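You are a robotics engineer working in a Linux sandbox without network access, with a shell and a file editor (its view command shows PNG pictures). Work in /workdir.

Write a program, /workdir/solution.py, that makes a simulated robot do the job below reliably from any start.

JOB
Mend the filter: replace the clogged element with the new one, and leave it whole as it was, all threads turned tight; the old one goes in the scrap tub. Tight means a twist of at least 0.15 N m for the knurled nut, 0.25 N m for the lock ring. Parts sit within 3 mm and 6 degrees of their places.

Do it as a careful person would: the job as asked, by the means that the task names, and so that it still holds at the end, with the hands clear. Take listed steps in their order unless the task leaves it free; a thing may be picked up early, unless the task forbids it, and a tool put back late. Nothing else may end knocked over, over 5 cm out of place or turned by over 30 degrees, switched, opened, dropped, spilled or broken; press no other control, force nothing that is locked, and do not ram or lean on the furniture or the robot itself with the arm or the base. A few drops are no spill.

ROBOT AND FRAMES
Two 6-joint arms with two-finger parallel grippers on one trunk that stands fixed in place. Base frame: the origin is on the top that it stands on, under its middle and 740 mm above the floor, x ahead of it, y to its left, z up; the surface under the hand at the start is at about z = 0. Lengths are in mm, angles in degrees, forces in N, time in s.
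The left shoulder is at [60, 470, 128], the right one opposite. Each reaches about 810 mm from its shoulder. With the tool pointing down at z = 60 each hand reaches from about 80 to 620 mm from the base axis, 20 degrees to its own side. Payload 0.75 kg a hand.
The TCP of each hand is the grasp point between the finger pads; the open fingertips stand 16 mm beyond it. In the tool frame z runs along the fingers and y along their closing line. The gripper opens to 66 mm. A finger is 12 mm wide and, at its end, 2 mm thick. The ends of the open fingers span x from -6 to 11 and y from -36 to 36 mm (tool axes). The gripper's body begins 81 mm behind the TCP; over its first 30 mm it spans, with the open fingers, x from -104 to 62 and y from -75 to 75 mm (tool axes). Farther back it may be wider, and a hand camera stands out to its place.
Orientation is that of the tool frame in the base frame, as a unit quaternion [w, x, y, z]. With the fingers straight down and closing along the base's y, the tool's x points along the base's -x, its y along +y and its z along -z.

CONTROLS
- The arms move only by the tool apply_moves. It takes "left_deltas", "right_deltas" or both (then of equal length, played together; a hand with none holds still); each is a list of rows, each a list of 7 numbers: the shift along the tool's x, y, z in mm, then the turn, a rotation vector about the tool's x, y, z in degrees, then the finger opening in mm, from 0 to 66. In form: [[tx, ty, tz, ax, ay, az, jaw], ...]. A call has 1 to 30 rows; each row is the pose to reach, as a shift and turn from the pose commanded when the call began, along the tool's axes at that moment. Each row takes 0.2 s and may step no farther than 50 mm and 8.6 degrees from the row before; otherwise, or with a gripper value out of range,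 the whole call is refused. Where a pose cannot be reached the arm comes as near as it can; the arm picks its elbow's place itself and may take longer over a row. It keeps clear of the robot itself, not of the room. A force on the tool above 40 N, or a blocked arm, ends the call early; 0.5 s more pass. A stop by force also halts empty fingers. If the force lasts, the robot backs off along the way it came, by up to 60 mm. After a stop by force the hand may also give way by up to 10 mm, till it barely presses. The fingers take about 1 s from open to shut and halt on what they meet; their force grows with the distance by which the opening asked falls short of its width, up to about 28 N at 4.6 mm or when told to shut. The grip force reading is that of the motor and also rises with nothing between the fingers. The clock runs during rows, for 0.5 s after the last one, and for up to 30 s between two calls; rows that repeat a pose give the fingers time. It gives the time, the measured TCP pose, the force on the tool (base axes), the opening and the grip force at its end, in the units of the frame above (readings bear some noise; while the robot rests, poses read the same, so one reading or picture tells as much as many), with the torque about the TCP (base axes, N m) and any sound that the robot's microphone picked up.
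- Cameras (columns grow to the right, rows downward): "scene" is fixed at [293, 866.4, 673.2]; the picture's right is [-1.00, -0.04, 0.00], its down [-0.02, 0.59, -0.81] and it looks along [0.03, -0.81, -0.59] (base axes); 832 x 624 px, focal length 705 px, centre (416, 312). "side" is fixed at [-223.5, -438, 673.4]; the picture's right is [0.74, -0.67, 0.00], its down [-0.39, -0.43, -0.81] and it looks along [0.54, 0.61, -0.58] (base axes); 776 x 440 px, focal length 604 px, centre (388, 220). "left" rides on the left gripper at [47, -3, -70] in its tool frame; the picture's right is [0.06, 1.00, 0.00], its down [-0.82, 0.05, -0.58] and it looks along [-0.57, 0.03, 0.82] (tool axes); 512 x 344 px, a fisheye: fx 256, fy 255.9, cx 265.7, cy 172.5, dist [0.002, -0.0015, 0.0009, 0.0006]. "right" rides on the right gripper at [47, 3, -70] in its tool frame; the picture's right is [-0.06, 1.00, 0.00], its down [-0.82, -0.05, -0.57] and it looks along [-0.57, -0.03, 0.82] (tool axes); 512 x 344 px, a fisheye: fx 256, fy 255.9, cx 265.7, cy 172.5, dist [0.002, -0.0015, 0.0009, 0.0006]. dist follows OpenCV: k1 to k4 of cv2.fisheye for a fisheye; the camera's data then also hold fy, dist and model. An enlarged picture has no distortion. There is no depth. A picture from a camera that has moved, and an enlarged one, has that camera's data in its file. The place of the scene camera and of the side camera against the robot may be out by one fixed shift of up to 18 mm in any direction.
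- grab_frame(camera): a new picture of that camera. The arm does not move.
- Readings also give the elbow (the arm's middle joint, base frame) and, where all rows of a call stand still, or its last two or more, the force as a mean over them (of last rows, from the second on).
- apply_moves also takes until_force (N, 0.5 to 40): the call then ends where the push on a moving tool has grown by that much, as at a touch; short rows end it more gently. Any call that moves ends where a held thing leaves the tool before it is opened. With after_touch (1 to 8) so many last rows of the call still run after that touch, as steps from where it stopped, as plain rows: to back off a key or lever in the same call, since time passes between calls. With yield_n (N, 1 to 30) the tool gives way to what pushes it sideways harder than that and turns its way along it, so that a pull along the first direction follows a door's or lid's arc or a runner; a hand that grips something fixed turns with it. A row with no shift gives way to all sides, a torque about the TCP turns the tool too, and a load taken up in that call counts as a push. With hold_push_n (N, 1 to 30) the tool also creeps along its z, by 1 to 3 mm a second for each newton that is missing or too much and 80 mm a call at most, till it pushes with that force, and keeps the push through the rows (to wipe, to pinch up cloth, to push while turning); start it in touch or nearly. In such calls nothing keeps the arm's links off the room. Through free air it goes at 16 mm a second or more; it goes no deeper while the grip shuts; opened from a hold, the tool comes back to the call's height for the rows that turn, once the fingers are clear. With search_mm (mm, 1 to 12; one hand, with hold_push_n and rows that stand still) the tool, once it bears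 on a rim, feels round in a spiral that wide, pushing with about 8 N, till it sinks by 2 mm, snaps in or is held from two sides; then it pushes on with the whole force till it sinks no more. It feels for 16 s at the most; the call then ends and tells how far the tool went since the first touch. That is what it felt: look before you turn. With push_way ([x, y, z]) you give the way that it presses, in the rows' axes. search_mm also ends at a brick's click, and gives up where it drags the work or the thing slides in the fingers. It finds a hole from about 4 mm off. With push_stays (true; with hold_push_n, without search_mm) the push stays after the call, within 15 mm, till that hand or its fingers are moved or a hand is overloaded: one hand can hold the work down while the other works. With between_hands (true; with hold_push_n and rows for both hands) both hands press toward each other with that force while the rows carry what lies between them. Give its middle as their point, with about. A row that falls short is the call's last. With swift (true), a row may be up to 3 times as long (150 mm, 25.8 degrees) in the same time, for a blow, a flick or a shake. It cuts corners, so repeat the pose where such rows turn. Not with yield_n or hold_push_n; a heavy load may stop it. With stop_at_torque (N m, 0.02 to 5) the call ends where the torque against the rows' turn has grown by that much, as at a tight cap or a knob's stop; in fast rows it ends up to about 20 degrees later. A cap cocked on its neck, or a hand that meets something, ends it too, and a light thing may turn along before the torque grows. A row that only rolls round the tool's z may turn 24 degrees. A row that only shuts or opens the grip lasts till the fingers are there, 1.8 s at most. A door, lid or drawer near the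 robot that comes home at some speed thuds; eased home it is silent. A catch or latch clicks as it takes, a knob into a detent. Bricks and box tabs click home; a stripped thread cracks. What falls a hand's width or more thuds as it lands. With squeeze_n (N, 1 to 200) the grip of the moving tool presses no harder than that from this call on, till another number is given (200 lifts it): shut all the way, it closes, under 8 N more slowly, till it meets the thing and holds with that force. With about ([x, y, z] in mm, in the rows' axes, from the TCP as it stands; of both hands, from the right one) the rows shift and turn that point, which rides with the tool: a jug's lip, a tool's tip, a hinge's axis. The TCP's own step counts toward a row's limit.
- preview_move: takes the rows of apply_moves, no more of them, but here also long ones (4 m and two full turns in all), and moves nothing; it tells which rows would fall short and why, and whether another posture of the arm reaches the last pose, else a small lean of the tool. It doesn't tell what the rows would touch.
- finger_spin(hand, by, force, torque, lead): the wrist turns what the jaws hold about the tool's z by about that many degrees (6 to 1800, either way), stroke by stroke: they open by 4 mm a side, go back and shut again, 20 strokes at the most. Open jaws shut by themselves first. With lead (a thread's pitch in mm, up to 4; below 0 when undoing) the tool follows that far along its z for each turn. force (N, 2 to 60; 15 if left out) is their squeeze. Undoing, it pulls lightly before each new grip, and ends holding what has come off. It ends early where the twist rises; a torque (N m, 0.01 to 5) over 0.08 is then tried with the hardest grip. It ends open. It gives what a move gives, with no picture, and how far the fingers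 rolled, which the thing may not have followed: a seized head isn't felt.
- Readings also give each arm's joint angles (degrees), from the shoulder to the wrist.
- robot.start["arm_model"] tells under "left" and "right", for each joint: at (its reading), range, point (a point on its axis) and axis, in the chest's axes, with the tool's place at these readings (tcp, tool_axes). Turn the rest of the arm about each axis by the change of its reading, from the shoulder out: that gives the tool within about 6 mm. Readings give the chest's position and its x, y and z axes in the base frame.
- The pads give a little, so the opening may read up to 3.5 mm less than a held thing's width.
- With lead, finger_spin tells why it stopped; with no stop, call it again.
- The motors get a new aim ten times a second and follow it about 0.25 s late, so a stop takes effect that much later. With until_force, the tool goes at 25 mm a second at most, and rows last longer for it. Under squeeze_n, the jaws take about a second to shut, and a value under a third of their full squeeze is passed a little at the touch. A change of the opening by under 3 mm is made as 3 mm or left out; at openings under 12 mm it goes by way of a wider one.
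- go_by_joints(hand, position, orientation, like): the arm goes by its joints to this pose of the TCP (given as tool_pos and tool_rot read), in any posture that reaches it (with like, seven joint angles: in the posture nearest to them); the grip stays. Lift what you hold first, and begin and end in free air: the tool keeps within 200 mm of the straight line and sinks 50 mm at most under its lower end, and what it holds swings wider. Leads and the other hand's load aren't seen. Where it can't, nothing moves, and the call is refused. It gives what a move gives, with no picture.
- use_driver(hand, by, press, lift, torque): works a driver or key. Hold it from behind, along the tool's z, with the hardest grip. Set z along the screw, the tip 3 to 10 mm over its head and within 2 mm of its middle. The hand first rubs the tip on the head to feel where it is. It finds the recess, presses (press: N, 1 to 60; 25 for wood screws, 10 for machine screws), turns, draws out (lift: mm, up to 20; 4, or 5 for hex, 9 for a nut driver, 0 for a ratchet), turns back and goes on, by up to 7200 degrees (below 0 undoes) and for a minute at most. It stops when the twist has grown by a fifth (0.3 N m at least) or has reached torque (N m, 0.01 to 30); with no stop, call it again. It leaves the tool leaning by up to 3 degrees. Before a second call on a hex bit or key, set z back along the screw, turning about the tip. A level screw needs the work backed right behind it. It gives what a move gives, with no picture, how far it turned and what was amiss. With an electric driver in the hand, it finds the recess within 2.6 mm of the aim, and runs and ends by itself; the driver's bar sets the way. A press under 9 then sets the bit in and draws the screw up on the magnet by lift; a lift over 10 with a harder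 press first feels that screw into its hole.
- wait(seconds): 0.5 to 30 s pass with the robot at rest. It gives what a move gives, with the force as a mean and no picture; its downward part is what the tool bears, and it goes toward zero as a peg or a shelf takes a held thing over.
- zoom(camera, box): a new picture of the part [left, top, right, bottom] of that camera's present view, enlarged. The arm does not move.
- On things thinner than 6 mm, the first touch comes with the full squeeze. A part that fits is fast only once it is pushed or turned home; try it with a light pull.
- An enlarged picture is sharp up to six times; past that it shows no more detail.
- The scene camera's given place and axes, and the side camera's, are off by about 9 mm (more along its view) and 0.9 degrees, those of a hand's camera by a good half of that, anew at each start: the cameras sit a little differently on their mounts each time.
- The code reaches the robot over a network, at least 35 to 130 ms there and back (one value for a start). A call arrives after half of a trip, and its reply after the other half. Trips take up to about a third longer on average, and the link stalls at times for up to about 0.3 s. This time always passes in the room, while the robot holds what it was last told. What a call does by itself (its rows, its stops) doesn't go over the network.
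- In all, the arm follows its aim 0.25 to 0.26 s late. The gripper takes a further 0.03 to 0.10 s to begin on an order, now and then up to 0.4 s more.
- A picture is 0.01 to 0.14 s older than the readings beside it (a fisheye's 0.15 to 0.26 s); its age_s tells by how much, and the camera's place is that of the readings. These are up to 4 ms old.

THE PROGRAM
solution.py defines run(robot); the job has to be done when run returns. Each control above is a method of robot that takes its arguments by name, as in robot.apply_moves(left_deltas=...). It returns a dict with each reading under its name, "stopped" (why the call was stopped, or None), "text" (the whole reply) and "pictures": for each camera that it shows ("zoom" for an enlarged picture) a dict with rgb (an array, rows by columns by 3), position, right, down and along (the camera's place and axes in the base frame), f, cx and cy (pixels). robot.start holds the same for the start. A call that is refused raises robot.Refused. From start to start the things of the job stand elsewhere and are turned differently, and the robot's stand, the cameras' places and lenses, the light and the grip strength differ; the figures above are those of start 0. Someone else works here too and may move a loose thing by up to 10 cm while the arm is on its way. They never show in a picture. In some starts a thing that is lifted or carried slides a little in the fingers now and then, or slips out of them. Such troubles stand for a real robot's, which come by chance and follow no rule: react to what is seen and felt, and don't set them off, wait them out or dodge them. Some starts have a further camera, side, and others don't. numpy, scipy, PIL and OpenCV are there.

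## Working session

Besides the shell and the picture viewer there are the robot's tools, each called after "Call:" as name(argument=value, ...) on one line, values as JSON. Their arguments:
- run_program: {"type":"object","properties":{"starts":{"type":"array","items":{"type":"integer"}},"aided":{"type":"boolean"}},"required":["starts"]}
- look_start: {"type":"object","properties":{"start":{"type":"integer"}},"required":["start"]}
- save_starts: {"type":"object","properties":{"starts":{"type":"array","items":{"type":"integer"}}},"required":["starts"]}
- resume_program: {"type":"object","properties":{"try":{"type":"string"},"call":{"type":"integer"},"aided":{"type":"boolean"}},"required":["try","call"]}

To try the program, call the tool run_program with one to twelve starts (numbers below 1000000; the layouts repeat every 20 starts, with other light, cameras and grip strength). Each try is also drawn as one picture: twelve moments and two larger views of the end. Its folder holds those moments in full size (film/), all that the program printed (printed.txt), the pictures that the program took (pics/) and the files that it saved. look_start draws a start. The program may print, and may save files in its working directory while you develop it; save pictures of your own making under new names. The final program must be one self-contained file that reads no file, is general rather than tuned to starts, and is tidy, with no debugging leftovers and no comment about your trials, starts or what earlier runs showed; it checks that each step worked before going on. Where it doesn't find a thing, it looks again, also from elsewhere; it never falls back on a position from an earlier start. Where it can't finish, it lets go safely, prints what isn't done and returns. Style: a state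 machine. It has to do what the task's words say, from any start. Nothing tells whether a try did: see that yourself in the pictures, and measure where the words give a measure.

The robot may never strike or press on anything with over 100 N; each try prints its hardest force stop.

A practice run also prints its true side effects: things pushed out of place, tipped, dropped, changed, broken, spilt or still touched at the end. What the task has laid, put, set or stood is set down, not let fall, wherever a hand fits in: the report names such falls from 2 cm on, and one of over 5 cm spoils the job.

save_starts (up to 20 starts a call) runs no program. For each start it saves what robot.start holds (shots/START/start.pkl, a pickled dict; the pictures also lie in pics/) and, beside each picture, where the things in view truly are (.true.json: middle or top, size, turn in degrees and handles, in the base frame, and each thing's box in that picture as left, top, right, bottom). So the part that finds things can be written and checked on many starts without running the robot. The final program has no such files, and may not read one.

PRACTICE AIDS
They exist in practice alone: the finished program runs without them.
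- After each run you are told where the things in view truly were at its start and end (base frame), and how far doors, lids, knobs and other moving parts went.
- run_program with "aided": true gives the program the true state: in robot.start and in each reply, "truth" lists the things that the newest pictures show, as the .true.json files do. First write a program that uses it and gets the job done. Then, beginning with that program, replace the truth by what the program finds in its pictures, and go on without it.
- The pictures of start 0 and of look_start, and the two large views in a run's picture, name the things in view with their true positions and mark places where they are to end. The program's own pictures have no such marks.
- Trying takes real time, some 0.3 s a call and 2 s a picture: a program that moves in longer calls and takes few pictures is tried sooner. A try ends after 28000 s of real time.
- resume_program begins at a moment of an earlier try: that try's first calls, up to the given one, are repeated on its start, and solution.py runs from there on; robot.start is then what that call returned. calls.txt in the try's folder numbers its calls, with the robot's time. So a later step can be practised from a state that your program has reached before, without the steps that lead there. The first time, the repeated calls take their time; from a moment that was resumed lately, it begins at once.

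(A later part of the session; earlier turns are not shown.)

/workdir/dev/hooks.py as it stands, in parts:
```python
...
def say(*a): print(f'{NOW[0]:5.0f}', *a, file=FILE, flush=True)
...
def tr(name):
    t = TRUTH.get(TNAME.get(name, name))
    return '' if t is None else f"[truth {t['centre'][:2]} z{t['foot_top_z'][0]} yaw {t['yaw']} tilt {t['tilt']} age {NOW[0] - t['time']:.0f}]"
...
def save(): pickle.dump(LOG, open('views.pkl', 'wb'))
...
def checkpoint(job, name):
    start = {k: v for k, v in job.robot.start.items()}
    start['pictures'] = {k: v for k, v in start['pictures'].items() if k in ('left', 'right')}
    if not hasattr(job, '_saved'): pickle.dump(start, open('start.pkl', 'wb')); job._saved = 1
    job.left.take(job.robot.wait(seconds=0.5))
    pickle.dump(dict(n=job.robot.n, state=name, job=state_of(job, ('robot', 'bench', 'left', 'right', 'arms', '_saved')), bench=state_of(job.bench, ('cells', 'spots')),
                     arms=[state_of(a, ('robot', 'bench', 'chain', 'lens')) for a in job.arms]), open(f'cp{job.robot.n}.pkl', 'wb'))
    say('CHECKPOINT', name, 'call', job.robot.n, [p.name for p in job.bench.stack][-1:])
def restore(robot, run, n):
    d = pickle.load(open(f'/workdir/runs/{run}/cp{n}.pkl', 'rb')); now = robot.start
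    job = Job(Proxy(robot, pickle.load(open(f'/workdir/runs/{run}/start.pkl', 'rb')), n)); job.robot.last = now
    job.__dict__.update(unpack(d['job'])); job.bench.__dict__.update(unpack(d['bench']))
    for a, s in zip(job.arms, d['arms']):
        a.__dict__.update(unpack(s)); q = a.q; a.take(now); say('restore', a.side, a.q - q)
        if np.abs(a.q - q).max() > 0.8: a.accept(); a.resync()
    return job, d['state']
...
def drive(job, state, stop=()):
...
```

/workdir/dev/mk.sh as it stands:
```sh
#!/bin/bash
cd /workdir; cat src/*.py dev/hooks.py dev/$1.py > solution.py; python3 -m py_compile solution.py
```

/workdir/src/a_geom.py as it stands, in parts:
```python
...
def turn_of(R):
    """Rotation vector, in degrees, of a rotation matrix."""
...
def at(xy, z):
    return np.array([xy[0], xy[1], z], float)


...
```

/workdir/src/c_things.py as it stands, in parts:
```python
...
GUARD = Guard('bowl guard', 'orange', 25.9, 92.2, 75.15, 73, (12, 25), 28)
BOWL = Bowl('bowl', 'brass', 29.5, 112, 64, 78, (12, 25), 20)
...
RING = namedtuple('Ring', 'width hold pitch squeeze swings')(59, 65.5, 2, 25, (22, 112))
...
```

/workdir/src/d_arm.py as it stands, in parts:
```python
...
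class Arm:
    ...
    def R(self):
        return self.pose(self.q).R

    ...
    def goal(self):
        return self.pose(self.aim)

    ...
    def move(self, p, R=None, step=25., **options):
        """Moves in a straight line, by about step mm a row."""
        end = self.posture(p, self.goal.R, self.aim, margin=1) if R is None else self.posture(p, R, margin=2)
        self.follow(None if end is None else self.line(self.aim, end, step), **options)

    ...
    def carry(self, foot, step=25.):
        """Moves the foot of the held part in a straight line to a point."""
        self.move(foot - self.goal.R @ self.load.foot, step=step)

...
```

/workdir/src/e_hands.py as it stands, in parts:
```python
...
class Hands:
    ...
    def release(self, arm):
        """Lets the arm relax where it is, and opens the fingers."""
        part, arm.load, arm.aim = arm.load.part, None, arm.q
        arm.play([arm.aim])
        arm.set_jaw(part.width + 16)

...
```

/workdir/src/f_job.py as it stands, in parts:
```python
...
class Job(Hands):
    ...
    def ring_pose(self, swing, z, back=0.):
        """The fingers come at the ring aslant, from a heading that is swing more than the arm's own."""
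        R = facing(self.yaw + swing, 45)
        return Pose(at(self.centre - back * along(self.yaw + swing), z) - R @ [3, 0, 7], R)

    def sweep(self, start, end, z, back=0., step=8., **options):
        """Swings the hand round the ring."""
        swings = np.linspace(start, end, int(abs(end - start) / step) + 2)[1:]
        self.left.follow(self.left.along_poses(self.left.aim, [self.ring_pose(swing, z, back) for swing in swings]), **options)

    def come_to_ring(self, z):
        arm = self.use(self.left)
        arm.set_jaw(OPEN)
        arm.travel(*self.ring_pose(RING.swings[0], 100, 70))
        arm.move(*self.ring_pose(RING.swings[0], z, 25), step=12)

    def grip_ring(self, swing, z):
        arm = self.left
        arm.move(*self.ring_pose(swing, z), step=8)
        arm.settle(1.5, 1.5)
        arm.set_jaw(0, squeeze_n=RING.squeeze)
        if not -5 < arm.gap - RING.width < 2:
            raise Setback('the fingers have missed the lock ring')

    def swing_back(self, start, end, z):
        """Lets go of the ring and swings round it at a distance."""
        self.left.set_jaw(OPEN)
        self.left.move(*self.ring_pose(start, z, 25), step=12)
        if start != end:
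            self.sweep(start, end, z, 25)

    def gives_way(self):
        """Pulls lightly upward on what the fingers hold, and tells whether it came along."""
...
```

```bash
cd /workdir; cut -c1-260 runs/023_start12/log.txt
```

```text
    0 restore left [-0.01  0.08 -0.09  0.03  0.13 -0.02]
    0 restore right [ 0.03 -0.07 -0.22 -0.03  0.06 -0.1 ]
    0   start        p=[267.14 101.63 162.79] dp=[-0.25 -0.48  2.75] dR=[-0.18 -0.01 -0.05] q6=147.8 F=[ 0.5  0.4 -0.4] M=[-0.07  0.05 -0.06] gap=23.9 foot=[266.82  99.33 145.76]
    0      knurled nut[truth [270.0, 100.0] z145.0 yaw 144.0 tilt 0 age 0]
  964   roll 0       p=[268.92  99.62 162.73] dp=[ 1.39 -2.43  2.7 ] dR=[-0.87 -0.33  0.61] q6=48.3 F=[-0.1 -1.  -5.4] M=[-0.04 -0.08  0.14] gap=23.6 foot=[266.86 100.04 145.67]
  964      knurled nut[truth [270.0, 100.0] z145.0 yaw 46.0 tilt 0 age 0]
  966   roll 1       p=[266.93  99.23 162.44] dp=[-0.52 -2.7   2.41] dR=[-0.69 -0.19  0.45] q6=-51.6 F=[-0.3 -0.6 -2.9] M=[-0.16  0.06  0.12] gap=22.4 foot=[268.04 101.01 145.38]
  966      knurled nut[truth [270.0, 100.0] z144.0 yaw -44.0 tilt 0 age 0]
  968   roll 2       p=[266.43 100.33 162.05] dp=[-0.9  -1.7   2.02] dR=[-0.51  0.03  0.27] q6=-151.9 F=[-0.2 -0.8 -0.5] M=[-0.1   0.12  0.09] gap=22.4 foot=[268.21  98.78 145.03]
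  968      knurled nut[truth [270.0, 100.0] z144.0 yaw -144.0 tilt 0 age 0]
  970   gives_way False 0.2163072470818861
  970 False 0.2163072470818861
  970   pulled       p=[266.44 100.33 162.15] dp=[-0.9  -1.71  2.12] dR=[-0.54 -0.08  0.05] q6=-152.0 F=[-1.1  1.1 -2.1] M=[-0.05  0.    0.  ] gap=22.4 foot=[268.24  98.76 145.14]
  970      knurled nut[truth [270.0, 100.0] z144.0 yaw -144.0 tilt 0 age 0]
  982   grip         p=[267.15 100.44 162.4 ] dp=[ 0.07  0.07 -0.3 ] dR=[ 0.14 -0.02 -0.05] q6=148.0 F=[-1.2  2.9  0.1] M=[-0.13  0.02  0.01] gap=24.3 
  984   0 0          p=[267.63  99.44 162.17] dp=[ 0.42 -0.79 -0.53] dR=[-0.23  0.02  0.78] q6=-1.3 F=[ 0.9 -2.6  0.2] M=[0.04 0.04 0.08] gap=24.3 
  984      knurled nut[truth [270.0, 100.0] z144.0 yaw 66.0 tilt 0 age 0]
  986   0 1          p=[266.84 100.04 161.78] dp=[-0.19 -0.25 -0.92] dR=[-0.    0.11  0.53] q6=-151.5 F=[ 0.9 -1.8  0. ] M=[-0.06  0.09  0.12] gap=24.3 
  986      knurled nut[truth [270.0, 100.0] z143.0 yaw -84.0 tilt 0 age 0]
 1001    slow settle 8s [-0.14 -0.44  0.7 ] bias [ 0.06  0.05 -0.33  0.03  0.11  0.05]
 1004   grip         p=[267.04 100.93 162.58] dp=[-0.04  0.57  0.71] dR=[-0.18 -0.01 -0.05] q6=147.8 F=[ 0.1 -0.1 -0.6] M=[-0.02 -0.06  0.  ] gap=24.3 
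 1006   1 0          p=[268.13  98.02 163.13] dp=[ 0.92 -2.2   1.26] dR=[-0.78 -0.44  0.36] q6=-1.6 F=[ 1.  -3.1  0.6] M=[-0.15 -0.01  0.1 ] gap=22.8 
 1006      knurled nut[truth [270.0, 100.0] z143.0 yaw 142.0 tilt 0 age 0]
 1009   1 1          p=[265.16 100.74 162.7 ] dp=[-1.87  0.45  0.82] dR=[-0.01  0.11  0.28] q6=-151.6 F=[ 0.7 -2.3  3. ] M=[0.11 0.12 0.1 ] gap=22.8 
 1009      knurled nut[truth [270.0, 100.0] z142.0 yaw -8.0 tilt 0 age 0]
 1020   grip         p=[267.24 101.63 161.1 ] dp=[0.16 1.26 0.06] dR=[-0.02 -0.01 -0.06] q6=147.8 F=[0.7 0.3 0.5] M=[ 0.1   0.13 -0.02] gap=24.3 
 1022   2 0          p=[267.73  99.03 161.05] dp=[ 0.52 -1.2   0.01] dR=[-0.51 -0.2   0.04] q6=-2.0 F=[-0.6 -1.  -0.5] M=[-0.13 -0.12  0.09] gap=24.3 
 1022      knurled nut[truth [270.0, 100.0] z142.0 yaw -161.0 tilt 0 age 0]
 1024   2 1          p=[266.44 100.33 160.78] dp=[-0.58  0.05 -0.26] dR=[-0.15  0.03  0.64] q6=-151.4 F=[-1.9  1.8  0.1] M=[-0.08  0.03  0.09] gap=24.3 
 1024      knurled nut[truth [270.0, 100.0] z142.0 yaw 49.0 tilt 0 age 0]
 1034   grip         p=[267.23 100.43 159.98] dp=[ 0.15  0.06 -0.23] dR=[-0.18 -0.01 -0.22] q6=147.7 F=[-0.2  1.3 -0.5] M=[-0.07 -0.16  0.05] gap=24.3 
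 1036   3 0          p=[267.14 100.03 159.98] dp=[-0.07 -0.2  -0.23] dR=[-0.19 -0.13  0.46] q6=-1.5 F=[-0.9  1.2  0. ] M=[-0.14 -0.02  0.03] gap=23.9 
 1036      knurled nut[truth [270.0, 100.0] z141.0 yaw -93.0 tilt 0 age 0]
 1039   3 1          p=[267.73  99.52 159.66] dp=[ 0.71 -0.77 -0.55] dR=[-0.36 -0.26  0.63] q6=-151.4 F=[ 0.3 -0.7  0.1] M=[-0.03  0.03  0.07] gap=22.8 
 1039      knurled nut[truth [270.0, 100.0] z141.0 yaw 127.0 tilt 0 age 0]
 1048   grip         p=[267.14 100.83 158.89] dp=[ 0.06  0.46 -0.49] dR=[-0.02 -0.01 -0.06] q6=147.9 F=[-1.6  3.6  0.2] M=[-0.11 -0.07  0.03] gap=24.3 
 1050   4 0          p=[267.53  99.32 158.95] dp=[ 0.32 -0.9  -0.43] dR=[-0.45 -0.1   0.45] q6=-1.6 F=[-0.5 -0.1 -0.1] M=[-0.15 -0.03  0.11] gap=24.3 
 1050      knurled nut[truth [270.0, 100.0] z140.0 yaw -23.0 tilt 0 age 0]
 1052   4 1          p=[266.74 100.12 158.67] dp=[-0.29 -0.16 -0.71] dR=[-0.15  0.04  0.27] q6=-151.8 F=[ 0.4 -2.6  0. ] M=[0.03 0.07 0.12] gap=24.3 
 1052      knurled nut[truth [270.0, 100.0] z140.0 yaw -174.0 tilt 0 age 0]
 1062   grip         p=[267.13  99.22 159.35] dp=[ 0.05 -1.14  0.8 ] dR=[-0.43 -0.08 -0.23] q6=147.7 F=[0.5 0.3 0.3] M=[ 0.08 -0.06  0.05] gap=24.3 
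 1064   5 0          p=[266.93  99.23 159.27] dp=[-0.2  -1.15  0.71] dR=[-0.29 -0.09  0.52] q6=118.5 F=[ 1.1 -2.2 -1.2] M=[0.04 0.13 0.08] gap=24.3 
 1064      knurled nut[truth [270.0, 100.0] z140.0 yaw 158.0 tilt 0 age 0]
 1065   5 1          p=[266.73  99.43 159.16] dp=[-0.45 -0.93  0.61] dR=[-0.3  -0.    0.58] q6=88.6 F=[ 0.3 -1.3 -0.3] M=[-0.11 -0.02  0.1 ] gap=24.3 
 1065      knurled nut[truth [270.0, 100.0] z140.0 yaw 128.0 tilt 0 age 0]
 1066   5 2          p=[266.63  99.73 159.17] dp=[-0.58 -0.59  0.62] dR=[-0.27  0.01  0.6 ] q6=58.6 F=[-1.5  1.7 -0.8] M=[-0.11 -0.02  0.1 ] gap=24.3 
 1066      knurled nut[truth [270.0, 100.0] z140.0 yaw 98.0 tilt 0 age 0]
 1067   5 3          p=[266.74 100.03 158.98] dp=[-0.48 -0.24  0.43] dR=[-0.14 -0.    0.63] q6=28.6 F=[-0.2  0.8 -0.3] M=[-0.11  0.04  0.1 ] gap=24.3 
 1067      knurled nut[truth [270.0, 100.0] z140.0 yaw 68.0 tilt 0 age 0]
 1068   5 4          p=[266.94 100.13 158.88] dp=[-0.27 -0.1   0.33] dR=[-0.13 -0.04  0.71] q6=-1.3 F=[ 2.6 -4.   3.7] M=[0.09 0.14 0.09] gap=24.3 
 1068      knurled nut[truth [270.0, 100.0] z140.0 yaw 39.0 tilt 0 age 0]
 1070   5 5          p=[267.15 100.22 158.88] dp=[-0.02  0.03  0.33] dR=[-0.1  -0.18  0.5 ] q6=-31.5 F=[ 2.2 -0.9  0.6] M=[0.08 0.08 0.12] gap=24.3 
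 1070      knurled nut[truth [270.0, 100.0] z139.0 yaw 9.0 tilt 0 age 0]
 1071   5 6          p=[267.24  99.92 158.77] dp=[ 0.12 -0.26  0.22] dR=[-0.21 -0.13  0.36] q6=-61.7 F=[ 0.4 -1.   1. ] M=[-0.01  0.02  0.08] gap=24.3 
 1071      knurled nut[truth [270.0, 100.0] z139.0 yaw -21.0 tilt 0 age 0]
 1072   5 7          p=[267.44  99.82 158.77] dp=[ 0.37 -0.38  0.22] dR=[-0.2  -0.3   0.59] q6=-91.4 F=[ 0.8 -2.  -0.1] M=[0.08 0.06 0.1 ] gap=24.3 
 1072      knurled nut[truth [270.0, 100.0] z139.0 yaw -51.0 tilt 0 age 0]
 1073   5 8          p=[267.44  99.62 158.67] dp=[ 0.41 -0.62  0.12] dR=[-0.28 -0.31  0.6 ] q6=-121.4 F=[ 0.4 -1.6  0.6] M=[0.05 0.03 0.09] gap=24.3 
 1073      knurled nut[truth [270.0, 100.0] z139.0 yaw -80.0 tilt 0 age 0]
 1075   5 9          p=[267.53  99.72 158.66] dp=[ 0.51 -0.57  0.11] dR=[-0.32 -0.15  0.63] q6=-151.4 F=[-0.1 -1.2  0. ] M=[ 0.02 -0.05  0.11] gap=23.9 
 1075      knurled nut[truth [270.0, 100.0] z139.0 yaw -110.0 tilt 0 age 0]
 1088   grip         p=[267.33  99.92 157.38] dp=[ 0.26 -0.44 -0.34] dR=[-0.02 -0.01 -0.23] q6=147.7 F=[-0.2  0.5  0.3] M=[-0.09 -0.15  0.04] gap=23.2 
 1089   6 0          p=[267.23  99.72 157.38] dp=[ 0.1  -0.65 -0.35] dR=[-0.08  0.03  0.1 ] q6=118.1 F=[ 0.8 -0.6  0.1] M=[ 0.03 -0.07  0.08] gap=23.2 
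 1089      knurled nut[truth [270.0, 100.0] z139.0 yaw -139.0 tilt 0 age 0]
 1090   6 1          p=[267.13  99.73 157.38] dp=[-0.05 -0.64 -0.35] dR=[-0.07  0.06 -0.03] q6=87.9 F=[ 1.1 -1.9 -0.3] M=[0.11 0.01 0.09] gap=23.2 
 1090      knurled nut[truth [270.0, 100.0] z139.0 yaw -169.0 tilt 0 age 0]
 1091   6 2          p=[267.13  99.63 157.27] dp=[-0.08 -0.7  -0.45] dR=[-0.16  0.01  0.83] q6=58.8 F=[ 1.  -1.5  0.6] M=[0.03 0.06 0.13] gap=23.2 
 1091      knurled nut[truth [270.0, 100.0] z139.0 yaw 162.0 tilt 0 age 0]
 1093   6 3          p=[265.94 100.03 156.99] dp=[-1.28 -0.24 -0.73] dR=[0.18 0.27 0.15] q6=28.2 F=[-1.   0.4 -0.3] M=[-0.02 -0.04  0.25] gap=23.9 
 1093      knurled nut[truth [270.0, 100.0] z139.0 yaw 141.0 tilt 0 age 0]
 1094   6 4          p=[265.96 102.74 157.03] dp=[-1.25  2.51 -0.69] dR=[0.52 0.38 0.2 ] q6=-1.9 F=[0.5 1.  2. ] M=[0.18 0.14 0.04] gap=22.8 
 1094      knurled nut[truth [270.0, 100.0] z139.0 yaw 137.0 tilt 0 age 0]
 1096   6 5          p=[267.35 102.83 157.22] dp=[ 0.18  2.64 -0.5 ] dR=[0.4  0.13 0.42] q6=-31.8 F=[-2.   3.5  0. ] M=[-0.09 -0.02  0.1 ] gap=23.9 
 1096      knurled nut[truth [270.0, 100.0] z139.0 yaw 136.0 tilt 0 age 0]
 1098   6 6          p=[268.44 102.72 157.  ] dp=[ 1.32  2.55 -0.72] dR=[0.2  0.09 0.77] q6=-61.6 F=[-2.4  3.1 -0.4] M=[-0.08  0.06  0.13] gap=23.2 
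 1098      knurled nut[truth [270.0, 100.0] z139.0 yaw 136.0 tilt 0 age 0]
 1100   6 7          p=[273.62 103.4  157.29] dp=[ 6.55  3.21 -0.43] dR=[-0.12 -0.63  1.28] q6=-91.4 F=[ 3.4  1.6 -0.1] M=[0.   0.04 0.19] gap=22.0 
 1100      knurled nut[truth [270.0, 100.0] z139.0 yaw 135.0 tilt 0 age 0]
 1101   6 8          p=[278.48 100.38 157.71] dp=[11.44  0.14 -0.01] dR=[-1.11 -1.41  1.17] q6=-121.8 F=[ 5.2 -3.5 -1.9] M=[-0.13 -0.25  0.2 ] gap=17.9 
 1101      knurled nut[truth [270.0, 100.0] z139.0 yaw 135.0 tilt 0 age 0]
 1103   6 9          p=[281.62  94.75 157.98] dp=[14.59 -5.53  0.26] dR=[-2.55 -1.99  1.66] q6=-151.4 F=[ 11.7 -13.3  -8.9] M=[-0.14 -0.25  0.28] gap=13.3 
 1103      knurled nut[truth [270.0, 100.0] z139.0 yaw 135.0 tilt 0 age 0]
 1108   hard         p=[267.63  99.82 156.97] dp=[ 0.56 -0.37 -0.75] dR=[-0.06  0.1  -0.25] q6=-92.4 F=[ 3.  -2.7  1.7] M=[ 0.15  0.21 -0.15] gap=22.8 
 1108      knurled nut[truth [270.0, 100.0] z139.0 yaw 135.0 tilt 0 age 0]
 1109   tighten 0    p=[267.63  99.82 156.87] dp=[ 0.56 -0.37 -0.85] dR=[-0.06  0.1   0.75] q6=-92.4 F=[ 1.8 -1.9 -0.7] M=[0.1  0.16 0.05] gap=22.8 
 1109      knurled nut[truth [270.0, 100.0] z139.0 yaw 135.0 tilt 0 age 0]
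 1110   tighten 1    p=[267.83  99.82 157.07] dp=[ 0.77 -0.37 -0.65] dR=[-0.03  0.    0.58] q6=-93.5 F=[ 1.8 -2.6  0. ] M=[0.17 0.17 0.07] gap=22.4 
 1110      knurled nut[truth [270.0, 100.0] z139.0 yaw 135.0 tilt 0 age 0]
 1111   tighten 2    p=[267.63  99.72 157.07] dp=[ 0.57 -0.48 -0.65] dR=[-0.14 -0.01  0.63] q6=-94.5 F=[ 2.  -2.5  0.4] M=[0.08 0.13 0.14] gap=22.4 
 1111      knurled nut[truth [270.0, 100.0] z139.0 yaw 135.0 tilt 0 age 0]
 1112   tighten 3    p=[267.53  99.72 157.07] dp=[ 0.47 -0.48 -0.65] dR=[-0.14  0.01  0.69] q6=-95.4 F=[ 1.7 -2.7 -0.5] M=[0.12 0.13 0.14] gap=22.4 
 1112      knurled nut[truth [270.0, 100.0] z139.0 yaw 135.0 tilt 0 age 0]
 1113   tighten 4    p=[267.34  99.62 157.17] dp=[ 0.27 -0.58 -0.55] dR=[-0.11 -0.1   0.86] q6=-96.1 F=[ 1.7 -2.9 -0.6] M=[0.13 0.16 0.17] gap=22.4 
 1113      knurled nut[truth [270.0, 100.0] z139.0 yaw 135.0 tilt 0 age 0]
 1114   tighten 5    p=[267.33  99.62 157.17] dp=[ 0.27 -0.58 -0.55] dR=[-0.13  0.03  0.82] q6=-97.3 F=[ 2.2 -4.5  0.7] M=[0.2  0.13 0.26] gap=22.4 
 1114      knurled nut[truth [270.0, 100.0] z139.0 yaw 135.0 tilt 0 age 0]
 1115   tighten 6    p=[267.34  99.72 157.17] dp=[ 0.28 -0.48 -0.55] dR=[-0.11 -0.07  1.1 ] q6=-97.9 F=[ 1.7 -2.5  0.1] M=[0.02 0.11 0.25] gap=22.4 
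 1115      knurled nut[truth [270.0, 100.0] z139.0 yaw 135.0 tilt 0 age 0]
 1116   tighten 7    p=[267.34  99.72 157.17] dp=[ 0.28 -0.48 -0.55] dR=[-0.11 -0.05  0.82] q6=-99.2 F=[ 1.  -3.3  0.9] M=[0.13 0.07 0.3 ] gap=22.4 
 1116      knurled nut[truth [270.0, 100.0] z139.0 yaw 134.0 tilt 0 age 0]
 1117   tighten 8    p=[267.13  99.92 156.97] dp=[ 0.08 -0.28 -0.75] dR=[-0.12  0.08  1.01] q6=-100.1 F=[-1.3  0.1  0.1] M=[-0.02 -0.12  0.32] gap=22.4 
 1117      knurled nut[truth [270.0, 100.0] z139.0 yaw 134.0 tilt 0 age 0]
 1118   tighten 9    p=[267.23  99.92 156.97] dp=[ 0.18 -0.28 -0.75] dR=[-0.12  0.09  1.09] q6=-101.0 F=[ 1.5 -4.4  1.1] M=[0.11 0.09 0.32] gap=22.4 
 1118      knurled nut[truth [270.0, 100.0] z139.0 yaw 133.0 tilt 0 age 0]
 1119   tighten 10   p=[267.23  99.92 156.96] dp=[ 0.18 -0.29 -0.76] dR=[-0.21 -0.02  0.8 ] q6=-102.3 F=[ 0.5 -2.6  0.1] M=[0.06 0.07 0.32] gap=22.4 
 1119      knurled nut[truth [270.0, 100.0] z139.0 yaw 132.0 tilt 0 age 0]
 1120   tighten 11   p=[267.23  99.92 156.96] dp=[ 0.18 -0.29 -0.76] dR=[-0.21 -0.01  0.99] q6=-103.1 F=[ 0.3 -1.4  0. ] M=[0.2  0.11 0.25] gap=22.4 
 1120      knurled nut[truth [270.0, 100.0] z139.0 yaw 131.0 tilt 0 age 0]
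 1122   tighten 12   p=[267.23  99.92 156.96] dp=[ 0.18 -0.29 -0.76] dR=[-0.21  0.01  0.83] q6=-104.3 F=[ 1.2 -3.8 -0.1] M=[0.08 0.09 0.3 ] gap=22.4 
 1122      knurled nut[truth [270.0, 100.0] z139.0 yaw 130.0 tilt 0 age 0]
 1123   tighten 13   p=[267.23  99.92 156.96] dp=[ 0.18 -0.29 -0.76] dR=[-0.21  0.02  1.26] q6=-104.8 F=[ 1.7 -2.8  0.1] M=[-0.05  0.1   0.31] gap=22.4 
 1123      knurled nut[truth [270.0, 100.0] z139.0 yaw 130.0 tilt 0 age 0]
 1124   open         p=[267.04 100.32 156.97] dp=[-0.01  0.11 -0.75] dR=[-0.09  0.04  0.56] q6=-105.5 F=[ 0.6  0.  -0.6] M=[0.07 0.1  0.07] gap=40.3 
 1124      knurled nut[truth [270.0, 100.0] z139.0 yaw 130.0 tilt 0 age 0]
 1127 CHECKPOINT put_on call 737 ['knurled nut']
 1127 STATE put_on
 1127   plan left bowl [303.15 388.67   0.  ] 18.2 12
 1136   locate bowl v0 p=[302.77 388.87   0.43] n=133 share=0.84 miss=0.50 x=[-1.01  1.04  0.43 -0.01 -0.    0.  ] [truth [304.0, 388.0] z0.0 yaw -50.0 tilt 0 age 0]
 1146   gripped      p=[304.88 387.56  89.85] dp=[ 1.3  -1.04  0.28] dR=[-0.5  -0.3  -0.01] q6=-2.5 F=[ 1.2 -1.6  2. ] M=[0.07 0.1  0.03] gap=42.6 foot=[302.77 388.87   0.43]
 1148     carry [302.77 388.87  25.43] miss [ 0.56 -0.71 -0.32] F [ 1.  -2.1  0. ]
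 1149   grip bowl v1 [21.79 -0.05 85.01] tilt 12.0 gap 42.6 foot [302.45 387.08  26.82] [truth [306.0, 386.0] z24.0 yaw -50.0 tilt 0 age 0]
 1150 CHECKPOINT put_on call 751 ['knurled nut']
 1150     scrap tub [197.9  -56.75] bowl guard [317.33 540.64]
 1150 STATE put_on
 1156   grip bowl v2 [21.5   0.1  85.67] tilt 12.0 gap 42.6 foot [267.58  98.67 180.87] [truth [270.0, 99.0] z180.0 yaw -92.0 tilt 0 age 0]
 1159     carry [267.07  99.87 145.  ] miss [-0.03 -0.51  0.05] F [ 1.4 -4.   0.5]
 1164     carry [267.07  99.87 129.  ] miss [-0.98  1.41  0.09] F [-1.8  2.9 -3.1]
 1168     carry [267.07  99.87  70.  ] miss [-0.24  0.4  -0.6 ] F [-0.6  0.9 -1. ]
 1170     carry [267.07  99.87  61.  ] miss [-0.09 -0.92  3.65] F [-0.7  0.4  3.4]
 1170   release      p=[268.54  96.83 152.93] dp=[-0.02 -0.18  3.67] dR=[-0.48  0.04  0.08] q6=-2.1 F=[-0.7  0.4  3.4] M=[0.14 0.02 0.03] gap=42.6 foot=[266.99  98.94  64.65]
 1176 CHECKPOINT tighten_ring call 764 ['bowl']
 1176     scrap tub [197.9  -56.75] bowl guard [317.33 540.64]
 1177 CHECKPOINT tighten_ring call 765 ['bowl']
```

View /workdir/runs/023_start12/film.png

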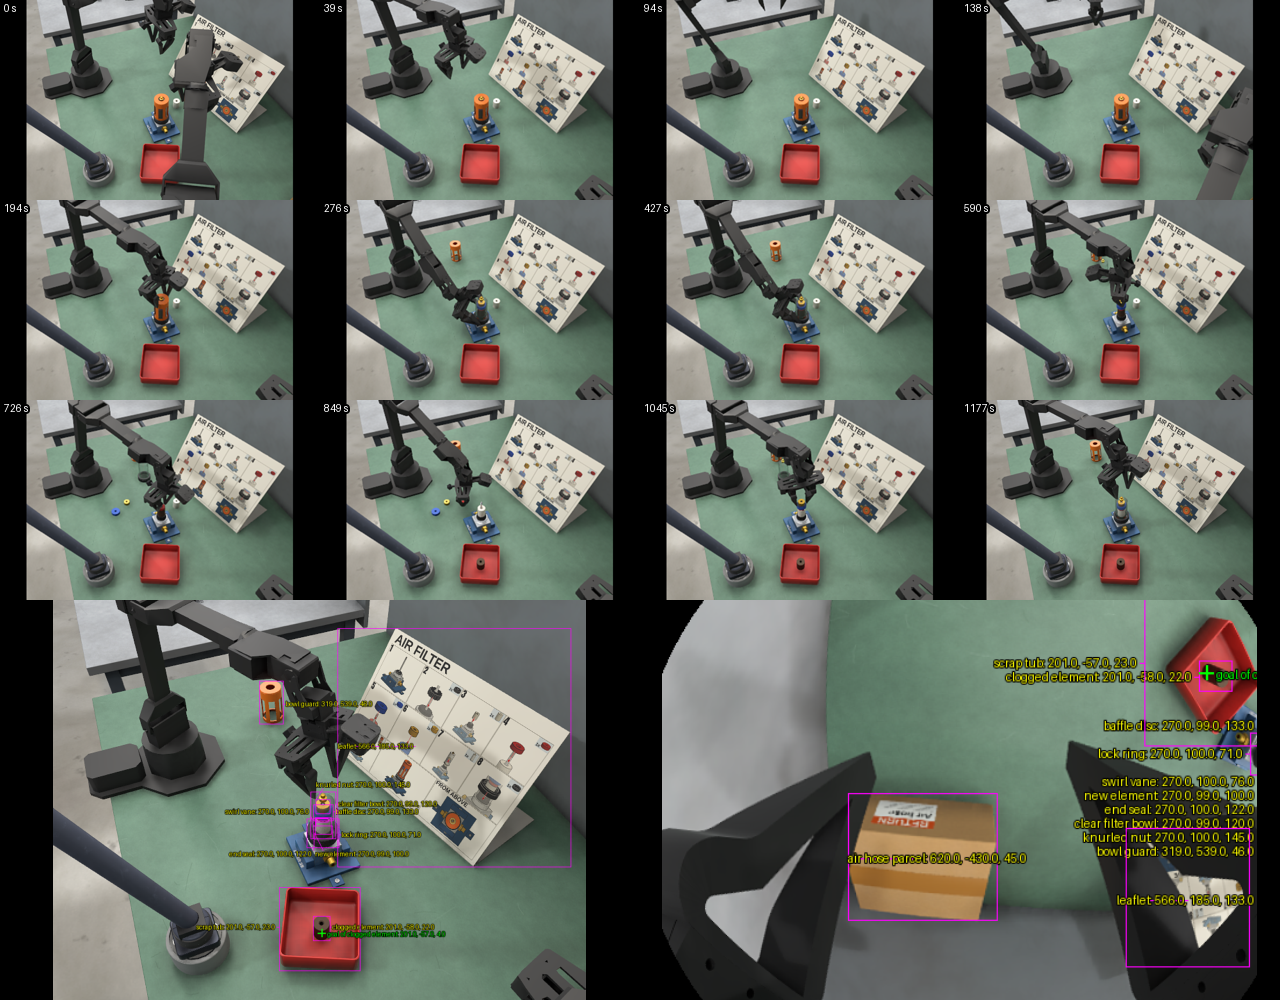

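```bash
cd /workdir && grep -n -A14 "STATE take_off" runs/022_start12/log.txt | head -40 | cut -c1-220; grep -h "NOTE" runs/02[12]*/log.txt | sed 's/.*NOTE [0-9]*//' | sort | uniq -c | sort -rn | head -20 | cut -c1-250
```

```text
27:  179 STATE take_off
28-  196   gripped      p=[267.41  99.17 158.91] dp=[-0.17  0.22 -0.37] dR=[ 0.19  0.01 -0.01] q6=-1.9 F=[ 0.8 -1.8 -0.1] M=[ 0.06  0.23 -0.02] gap=50.5 foot=[267.16  99.7   75.15]
29-  198    NOTE 104 heard: pop
30-  198     carry [267.16  99.7   90.15] miss [ 0.22 -0.15  0.02] F [ 0.9 -2.5  0.7]
31-  202     carry [267.16  99.7  190.  ] miss [-0.83  0.46 -0.03] F [0.5 0.7 0. ]
32-  203   grip bowl guard v31  [17.73  0.24 81.96] tilt 12.0 gap 50.5 foot [266.72 100.09 189.97] [truth [270.0, 100.0] z189.0 yaw -90.0 tilt 0 age 0]
33-  204 CHECKPOINT put_aside call 108 ['bowl']
34-  204     scrap tub [200.96 -58.66] new element [368.01 172.32]
35-  204 STATE put_aside
36-  212   grip bowl guard v33  [17.69  0.29 81.94] tilt 12.0 gap 50.5 foot [315.66 539.75  24.71] [truth [318.0, 539.0] z23.0 yaw -14.0 tilt 0 age 0]
37-  214     carry [315. 540.   4.] miss [-1.18 -0.72 -0.68] F [-0.6 -1.1 -0.9]
38-  216     carry [315. 540.  -4.] miss [4.01 0.72 5.04] F [-3.9 -0.3 11. ]
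39-  216   release      p=[317.95 539.92  84.85] dp=[2.68 0.16 5.03] dR=[ 0.38 -0.91  0.01] q6=-1.5 F=[-3.9 -0.3 11. ] M=[-0.09  0.03 -0.03] gap=50.5 foot=[319.01 540.72   1.04]
40-  223   locate bowl guard v34 p=[317.33 540.64   0.  ] n=43 share=0.48 miss=1.23 x=[ 7.69  1.18  0.   -0.    0.    0.  ] [truth [319.0, 539.0] z0.0 yaw -15.0 tilt 0 age 0]
41-  224 CHECKPOINT undo_ring call 122 ['bowl']
--
49:  445 STATE take_off
50-  467   gripped      p=[267.36  98.25 153.57] dp=[-0.21 -0.7   0.43] dR=[-0.1   0.21 -0.01] q6=-2.1 F=[-1.5  1.2  0.2] M=[-0.01 -0.07  0.09] gap=42.6 foot=[267.16  99.7   64.  ]
51-  469     carry [267.16  99.7   79.  ] miss [-0.56  0.51 -1.33] F [ 1.3 -1.5  0.2]
52-  473     carry [267.16  99.7  202.  ] miss [-0.99 -0.08 -0.36] F [ 0.3 -1.1 -0.4]
53-  474   grip bowl v35 slid [17.65 -0.02 86.83] tilt 10.3 gap 42.6 foot [266.69  96.86 202.58] [truth [269.0, 99.0] z201.0 yaw -91.0 tilt 1 age 0]
54-  476 CHECKPOINT put_aside call 261 ['knurled nut']
55-  476     scrap tub [200.96 -58.66] new element [368.01 172.32] bowl guard [317.33 540.64]
56-  476 STATE put_aside
57-  482   grip bowl v37  [17.78 -0.02 86.15] tilt 10.1 gap 42.6 foot [298.13 389.96  24.5 ] [truth [301.0, 389.0] z22.0 yaw -49.0 tilt 1 age 0]
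58-  484     carry [300. 390.   4.] miss [-0.26 -0.82 -1.04] F [ 2.1  0.1 -0.5]
59-  486     carry [300. 390.  -4.] miss [ 4.94 -2.8   6.55] F [-2.7  1.1 12.3]
60-  486   release      p=[305.79 387.23  90.51] dp=[ 3.84 -2.14  6.57] dR=[-0.43 -0.72 -0.23] q6=-2.3 F=[-2.7  1.1 12.3] M=[0.04 0.21 0.02] gap=42.6 foot=[304.94 387.2    2.55]
61-  492   locate bowl v38 p=[303.15 388.67   0.  ] n=131 share=0.83 miss=0.51 x=[ 0.08 -0.41  0.   -0.    0.    0.  ] [truth [304.0, 388.0] z0.0 yaw -50.0 tilt 0 age 0]
62-  493 CHECKPOINT undo_nut call 274 ['knurled nut']
63-  493     scrap tub [200.96 -58.66] new element [368.01 172.32] bowl guard [317.33 540.64] bowl [303.15 388.67]
--
90:  665 STATE take_off
91-  684   gripped      p=[268.69  96.2  144.92] dp=[ 0.07 -0.88  0.42] dR=[-0.25  0.12 -0.1 ] q6=-2.2 F=[ 1.3 -2.2  0.3] M=[-0.02 -0.06  0.03] gap=32.7 foot=[267.16  99.7  127.  ]
92-  685   grip baffle disc v43  [ 4.04  0.28 17.86] tilt -0.0 gap 32.7 foot [266.93  99.79 127.04] [truth [270.0, 100.0] z127.0 yaw -90.0 tilt 0 age 0]
93-  687     carry [267.05  99.74 142.04] miss [-0.14  0.74  0.05] F [-0.6  1.1 -1. ]
94-  689     carry [267.05  99.74 166.  ] miss [ 0.83 -0.73  0.8 ] F [ 0.9 -1.9 -0.4]
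95-  690   grip baffle disc v44  [ 4.03  0.28 17.89] tilt -0.0 gap 32.7 foot [267.63  98.99 166.77] [truth [270.0, 99.0] z167.0 yaw -90.0 tilt 0 age 0]
96-  692 CHECKPOINT put_aside call 401 ['end seal']
97-  692     scrap tub [200.96 -58.66] new element [368.01 172.32] bowl guard [317.33 540.64] bowl [303.15 388.67] knurled nut [179.67 268.97]
     11  heard: pop
      1  stopped in row 7 (left hand): the held thing left the tool; the commanded pose is now the measured one
```

```bash
cd /workdir && cat > dev/s4.py <<'EOF'
def run(robot):
    job, state = restore(robot, '023_start12', 765); arm = job.left
    try:
        def log(tag, name='lock ring'):
            r = job.robot.last; F = np.array(r['left_ft_force']); M = arm.moment[2] + np.cross(arm.p - job.centre, F)[2] / 1000
            job.robot.grab_frame(camera='left')
            say(f"{tag:10s} dp={arm.p - arm.goal.p} dR={turn_of(arm.R @ arm.goal.R.T)} F={F} Mz={M:.2f} gap={arm.gap}", tr(name)[7:-8])
            return M
        near, far = RING.swings; z = RING.hold + 6.5
        job.come_to_ring(z); job.sweep(near, far, z, 25)
        done = False
        for stroke in range(17):
            job.grip_ring(far, z)
            swings = np.linspace(far, near, 10 if stroke > 9 or stroke == 3 else 2)
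            for a, b in zip(swings, swings[1:]):
                z = max(z - RING.pitch * (a - b) / 360, RING.hold)
                job.sweep(a, b, z); M = log(f'{stroke} {b:.0f}')
                if abs(M) > 0.75: done = True; break
            job.swing_back(b, near if done else far, z)
            if done: break
        arm.move(*job.ring_pose(near, 100, 70)); job.tight[BOWL] = True
        checkpoint(job, 'put_on')
        drive(job, 'put_on', ('push_guard',))
        for k in range(1, 12):
            arm.carry(at(job.stud, GUARD.seat - 3 - 3 * k), step=3); log(f'push {k}', 'bowl guard'); say(arm.foot)
            if job.robot.last['left_ft_force'][2] > 28: break
        arm.carry(at(job.stud, GUARD.seat), step=5); log('relaxed', 'bowl guard'); say(arm.foot)
        job.gives_way(); log('pulled', 'bowl guard')
        job.release(arm); arm.move(at(arm.p, 215), step=8); log('free', 'bowl guard')
        checkpoint(job, 'inspect')
    except Exception: say(traceback.format_exc())
    save()
EOF
dev/mk.sh s4
```

```text
(no output)
```

Call:
resume_program(try="023_start12", call=765, aided=true)

```text
start 12: the program ran to its end; ended at 1502 s after 235 calls; force stops 0; side effects: none; picture: runs/024_start12/film.png
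truly, at the start (base frame, mm): swirl vane middle [270.0, 100.0, 76.0], turned -90.0 degrees; new element middle [370.0, 173.0, 18.0], turned 83.0 degrees; clear filter bowl middle [270.0, 100.0, 120.0], turned -90.0 degrees; knurled nut middle [270.0, 100.0, 145.0], turned -90.0 degrees; lock ring middle [270.0, 100.0, 64.0], turned -90.0 degrees; bowl guard middle [270.0, 100.0, 121.0], turned -90.0 degrees; clogged element middle [270.0, 100.0, 100.0], turned -90.0 degrees; scrap tub top [201.0, -57.0, 4.0], turned 154.0 degrees; scrap tub middle [201.0, -57.0, 23.0], turned 154.0 degrees; leaflet middle [566.0, 185.0, 133.0], turned -75.0 degrees
truly, at the end (base frame, mm): swirl vane middle [270.0, 100.0, 76.0], turned -90.0 degrees; new element middle [270.0, 99.0, 100.0], turned 81.0 degrees; end seal middle [270.0, 100.0, 122.0], turned -84.0 degrees; baffle disc middle [270.0, 99.0, 133.0], turned -86.0 degrees; clear filter bowl middle [270.0, 99.0, 120.0], turned -92.0 degrees; knurled nut middle [270.0, 100.0, 145.0], turned 130.0 degrees; lock ring middle [270.0, 100.0, 64.0], turned -89.0 degrees; bowl guard middle [270.0, 100.0, 122.0], turned -93.0 degrees; clogged element middle [201.0, -58.0, 22.0], turned -103.0 degrees; scrap tub top [201.0, -57.0, 4.0], turned 154.0 degrees; scrap tub middle [201.0, -57.0, 23.0], turned 154.0 degrees; leaflet middle [566.0, 185.0, 133.0], turned -75.0 degrees; air hose parcel middle [620.0, -430.0, 45.0], turned -85.0 degrees
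```

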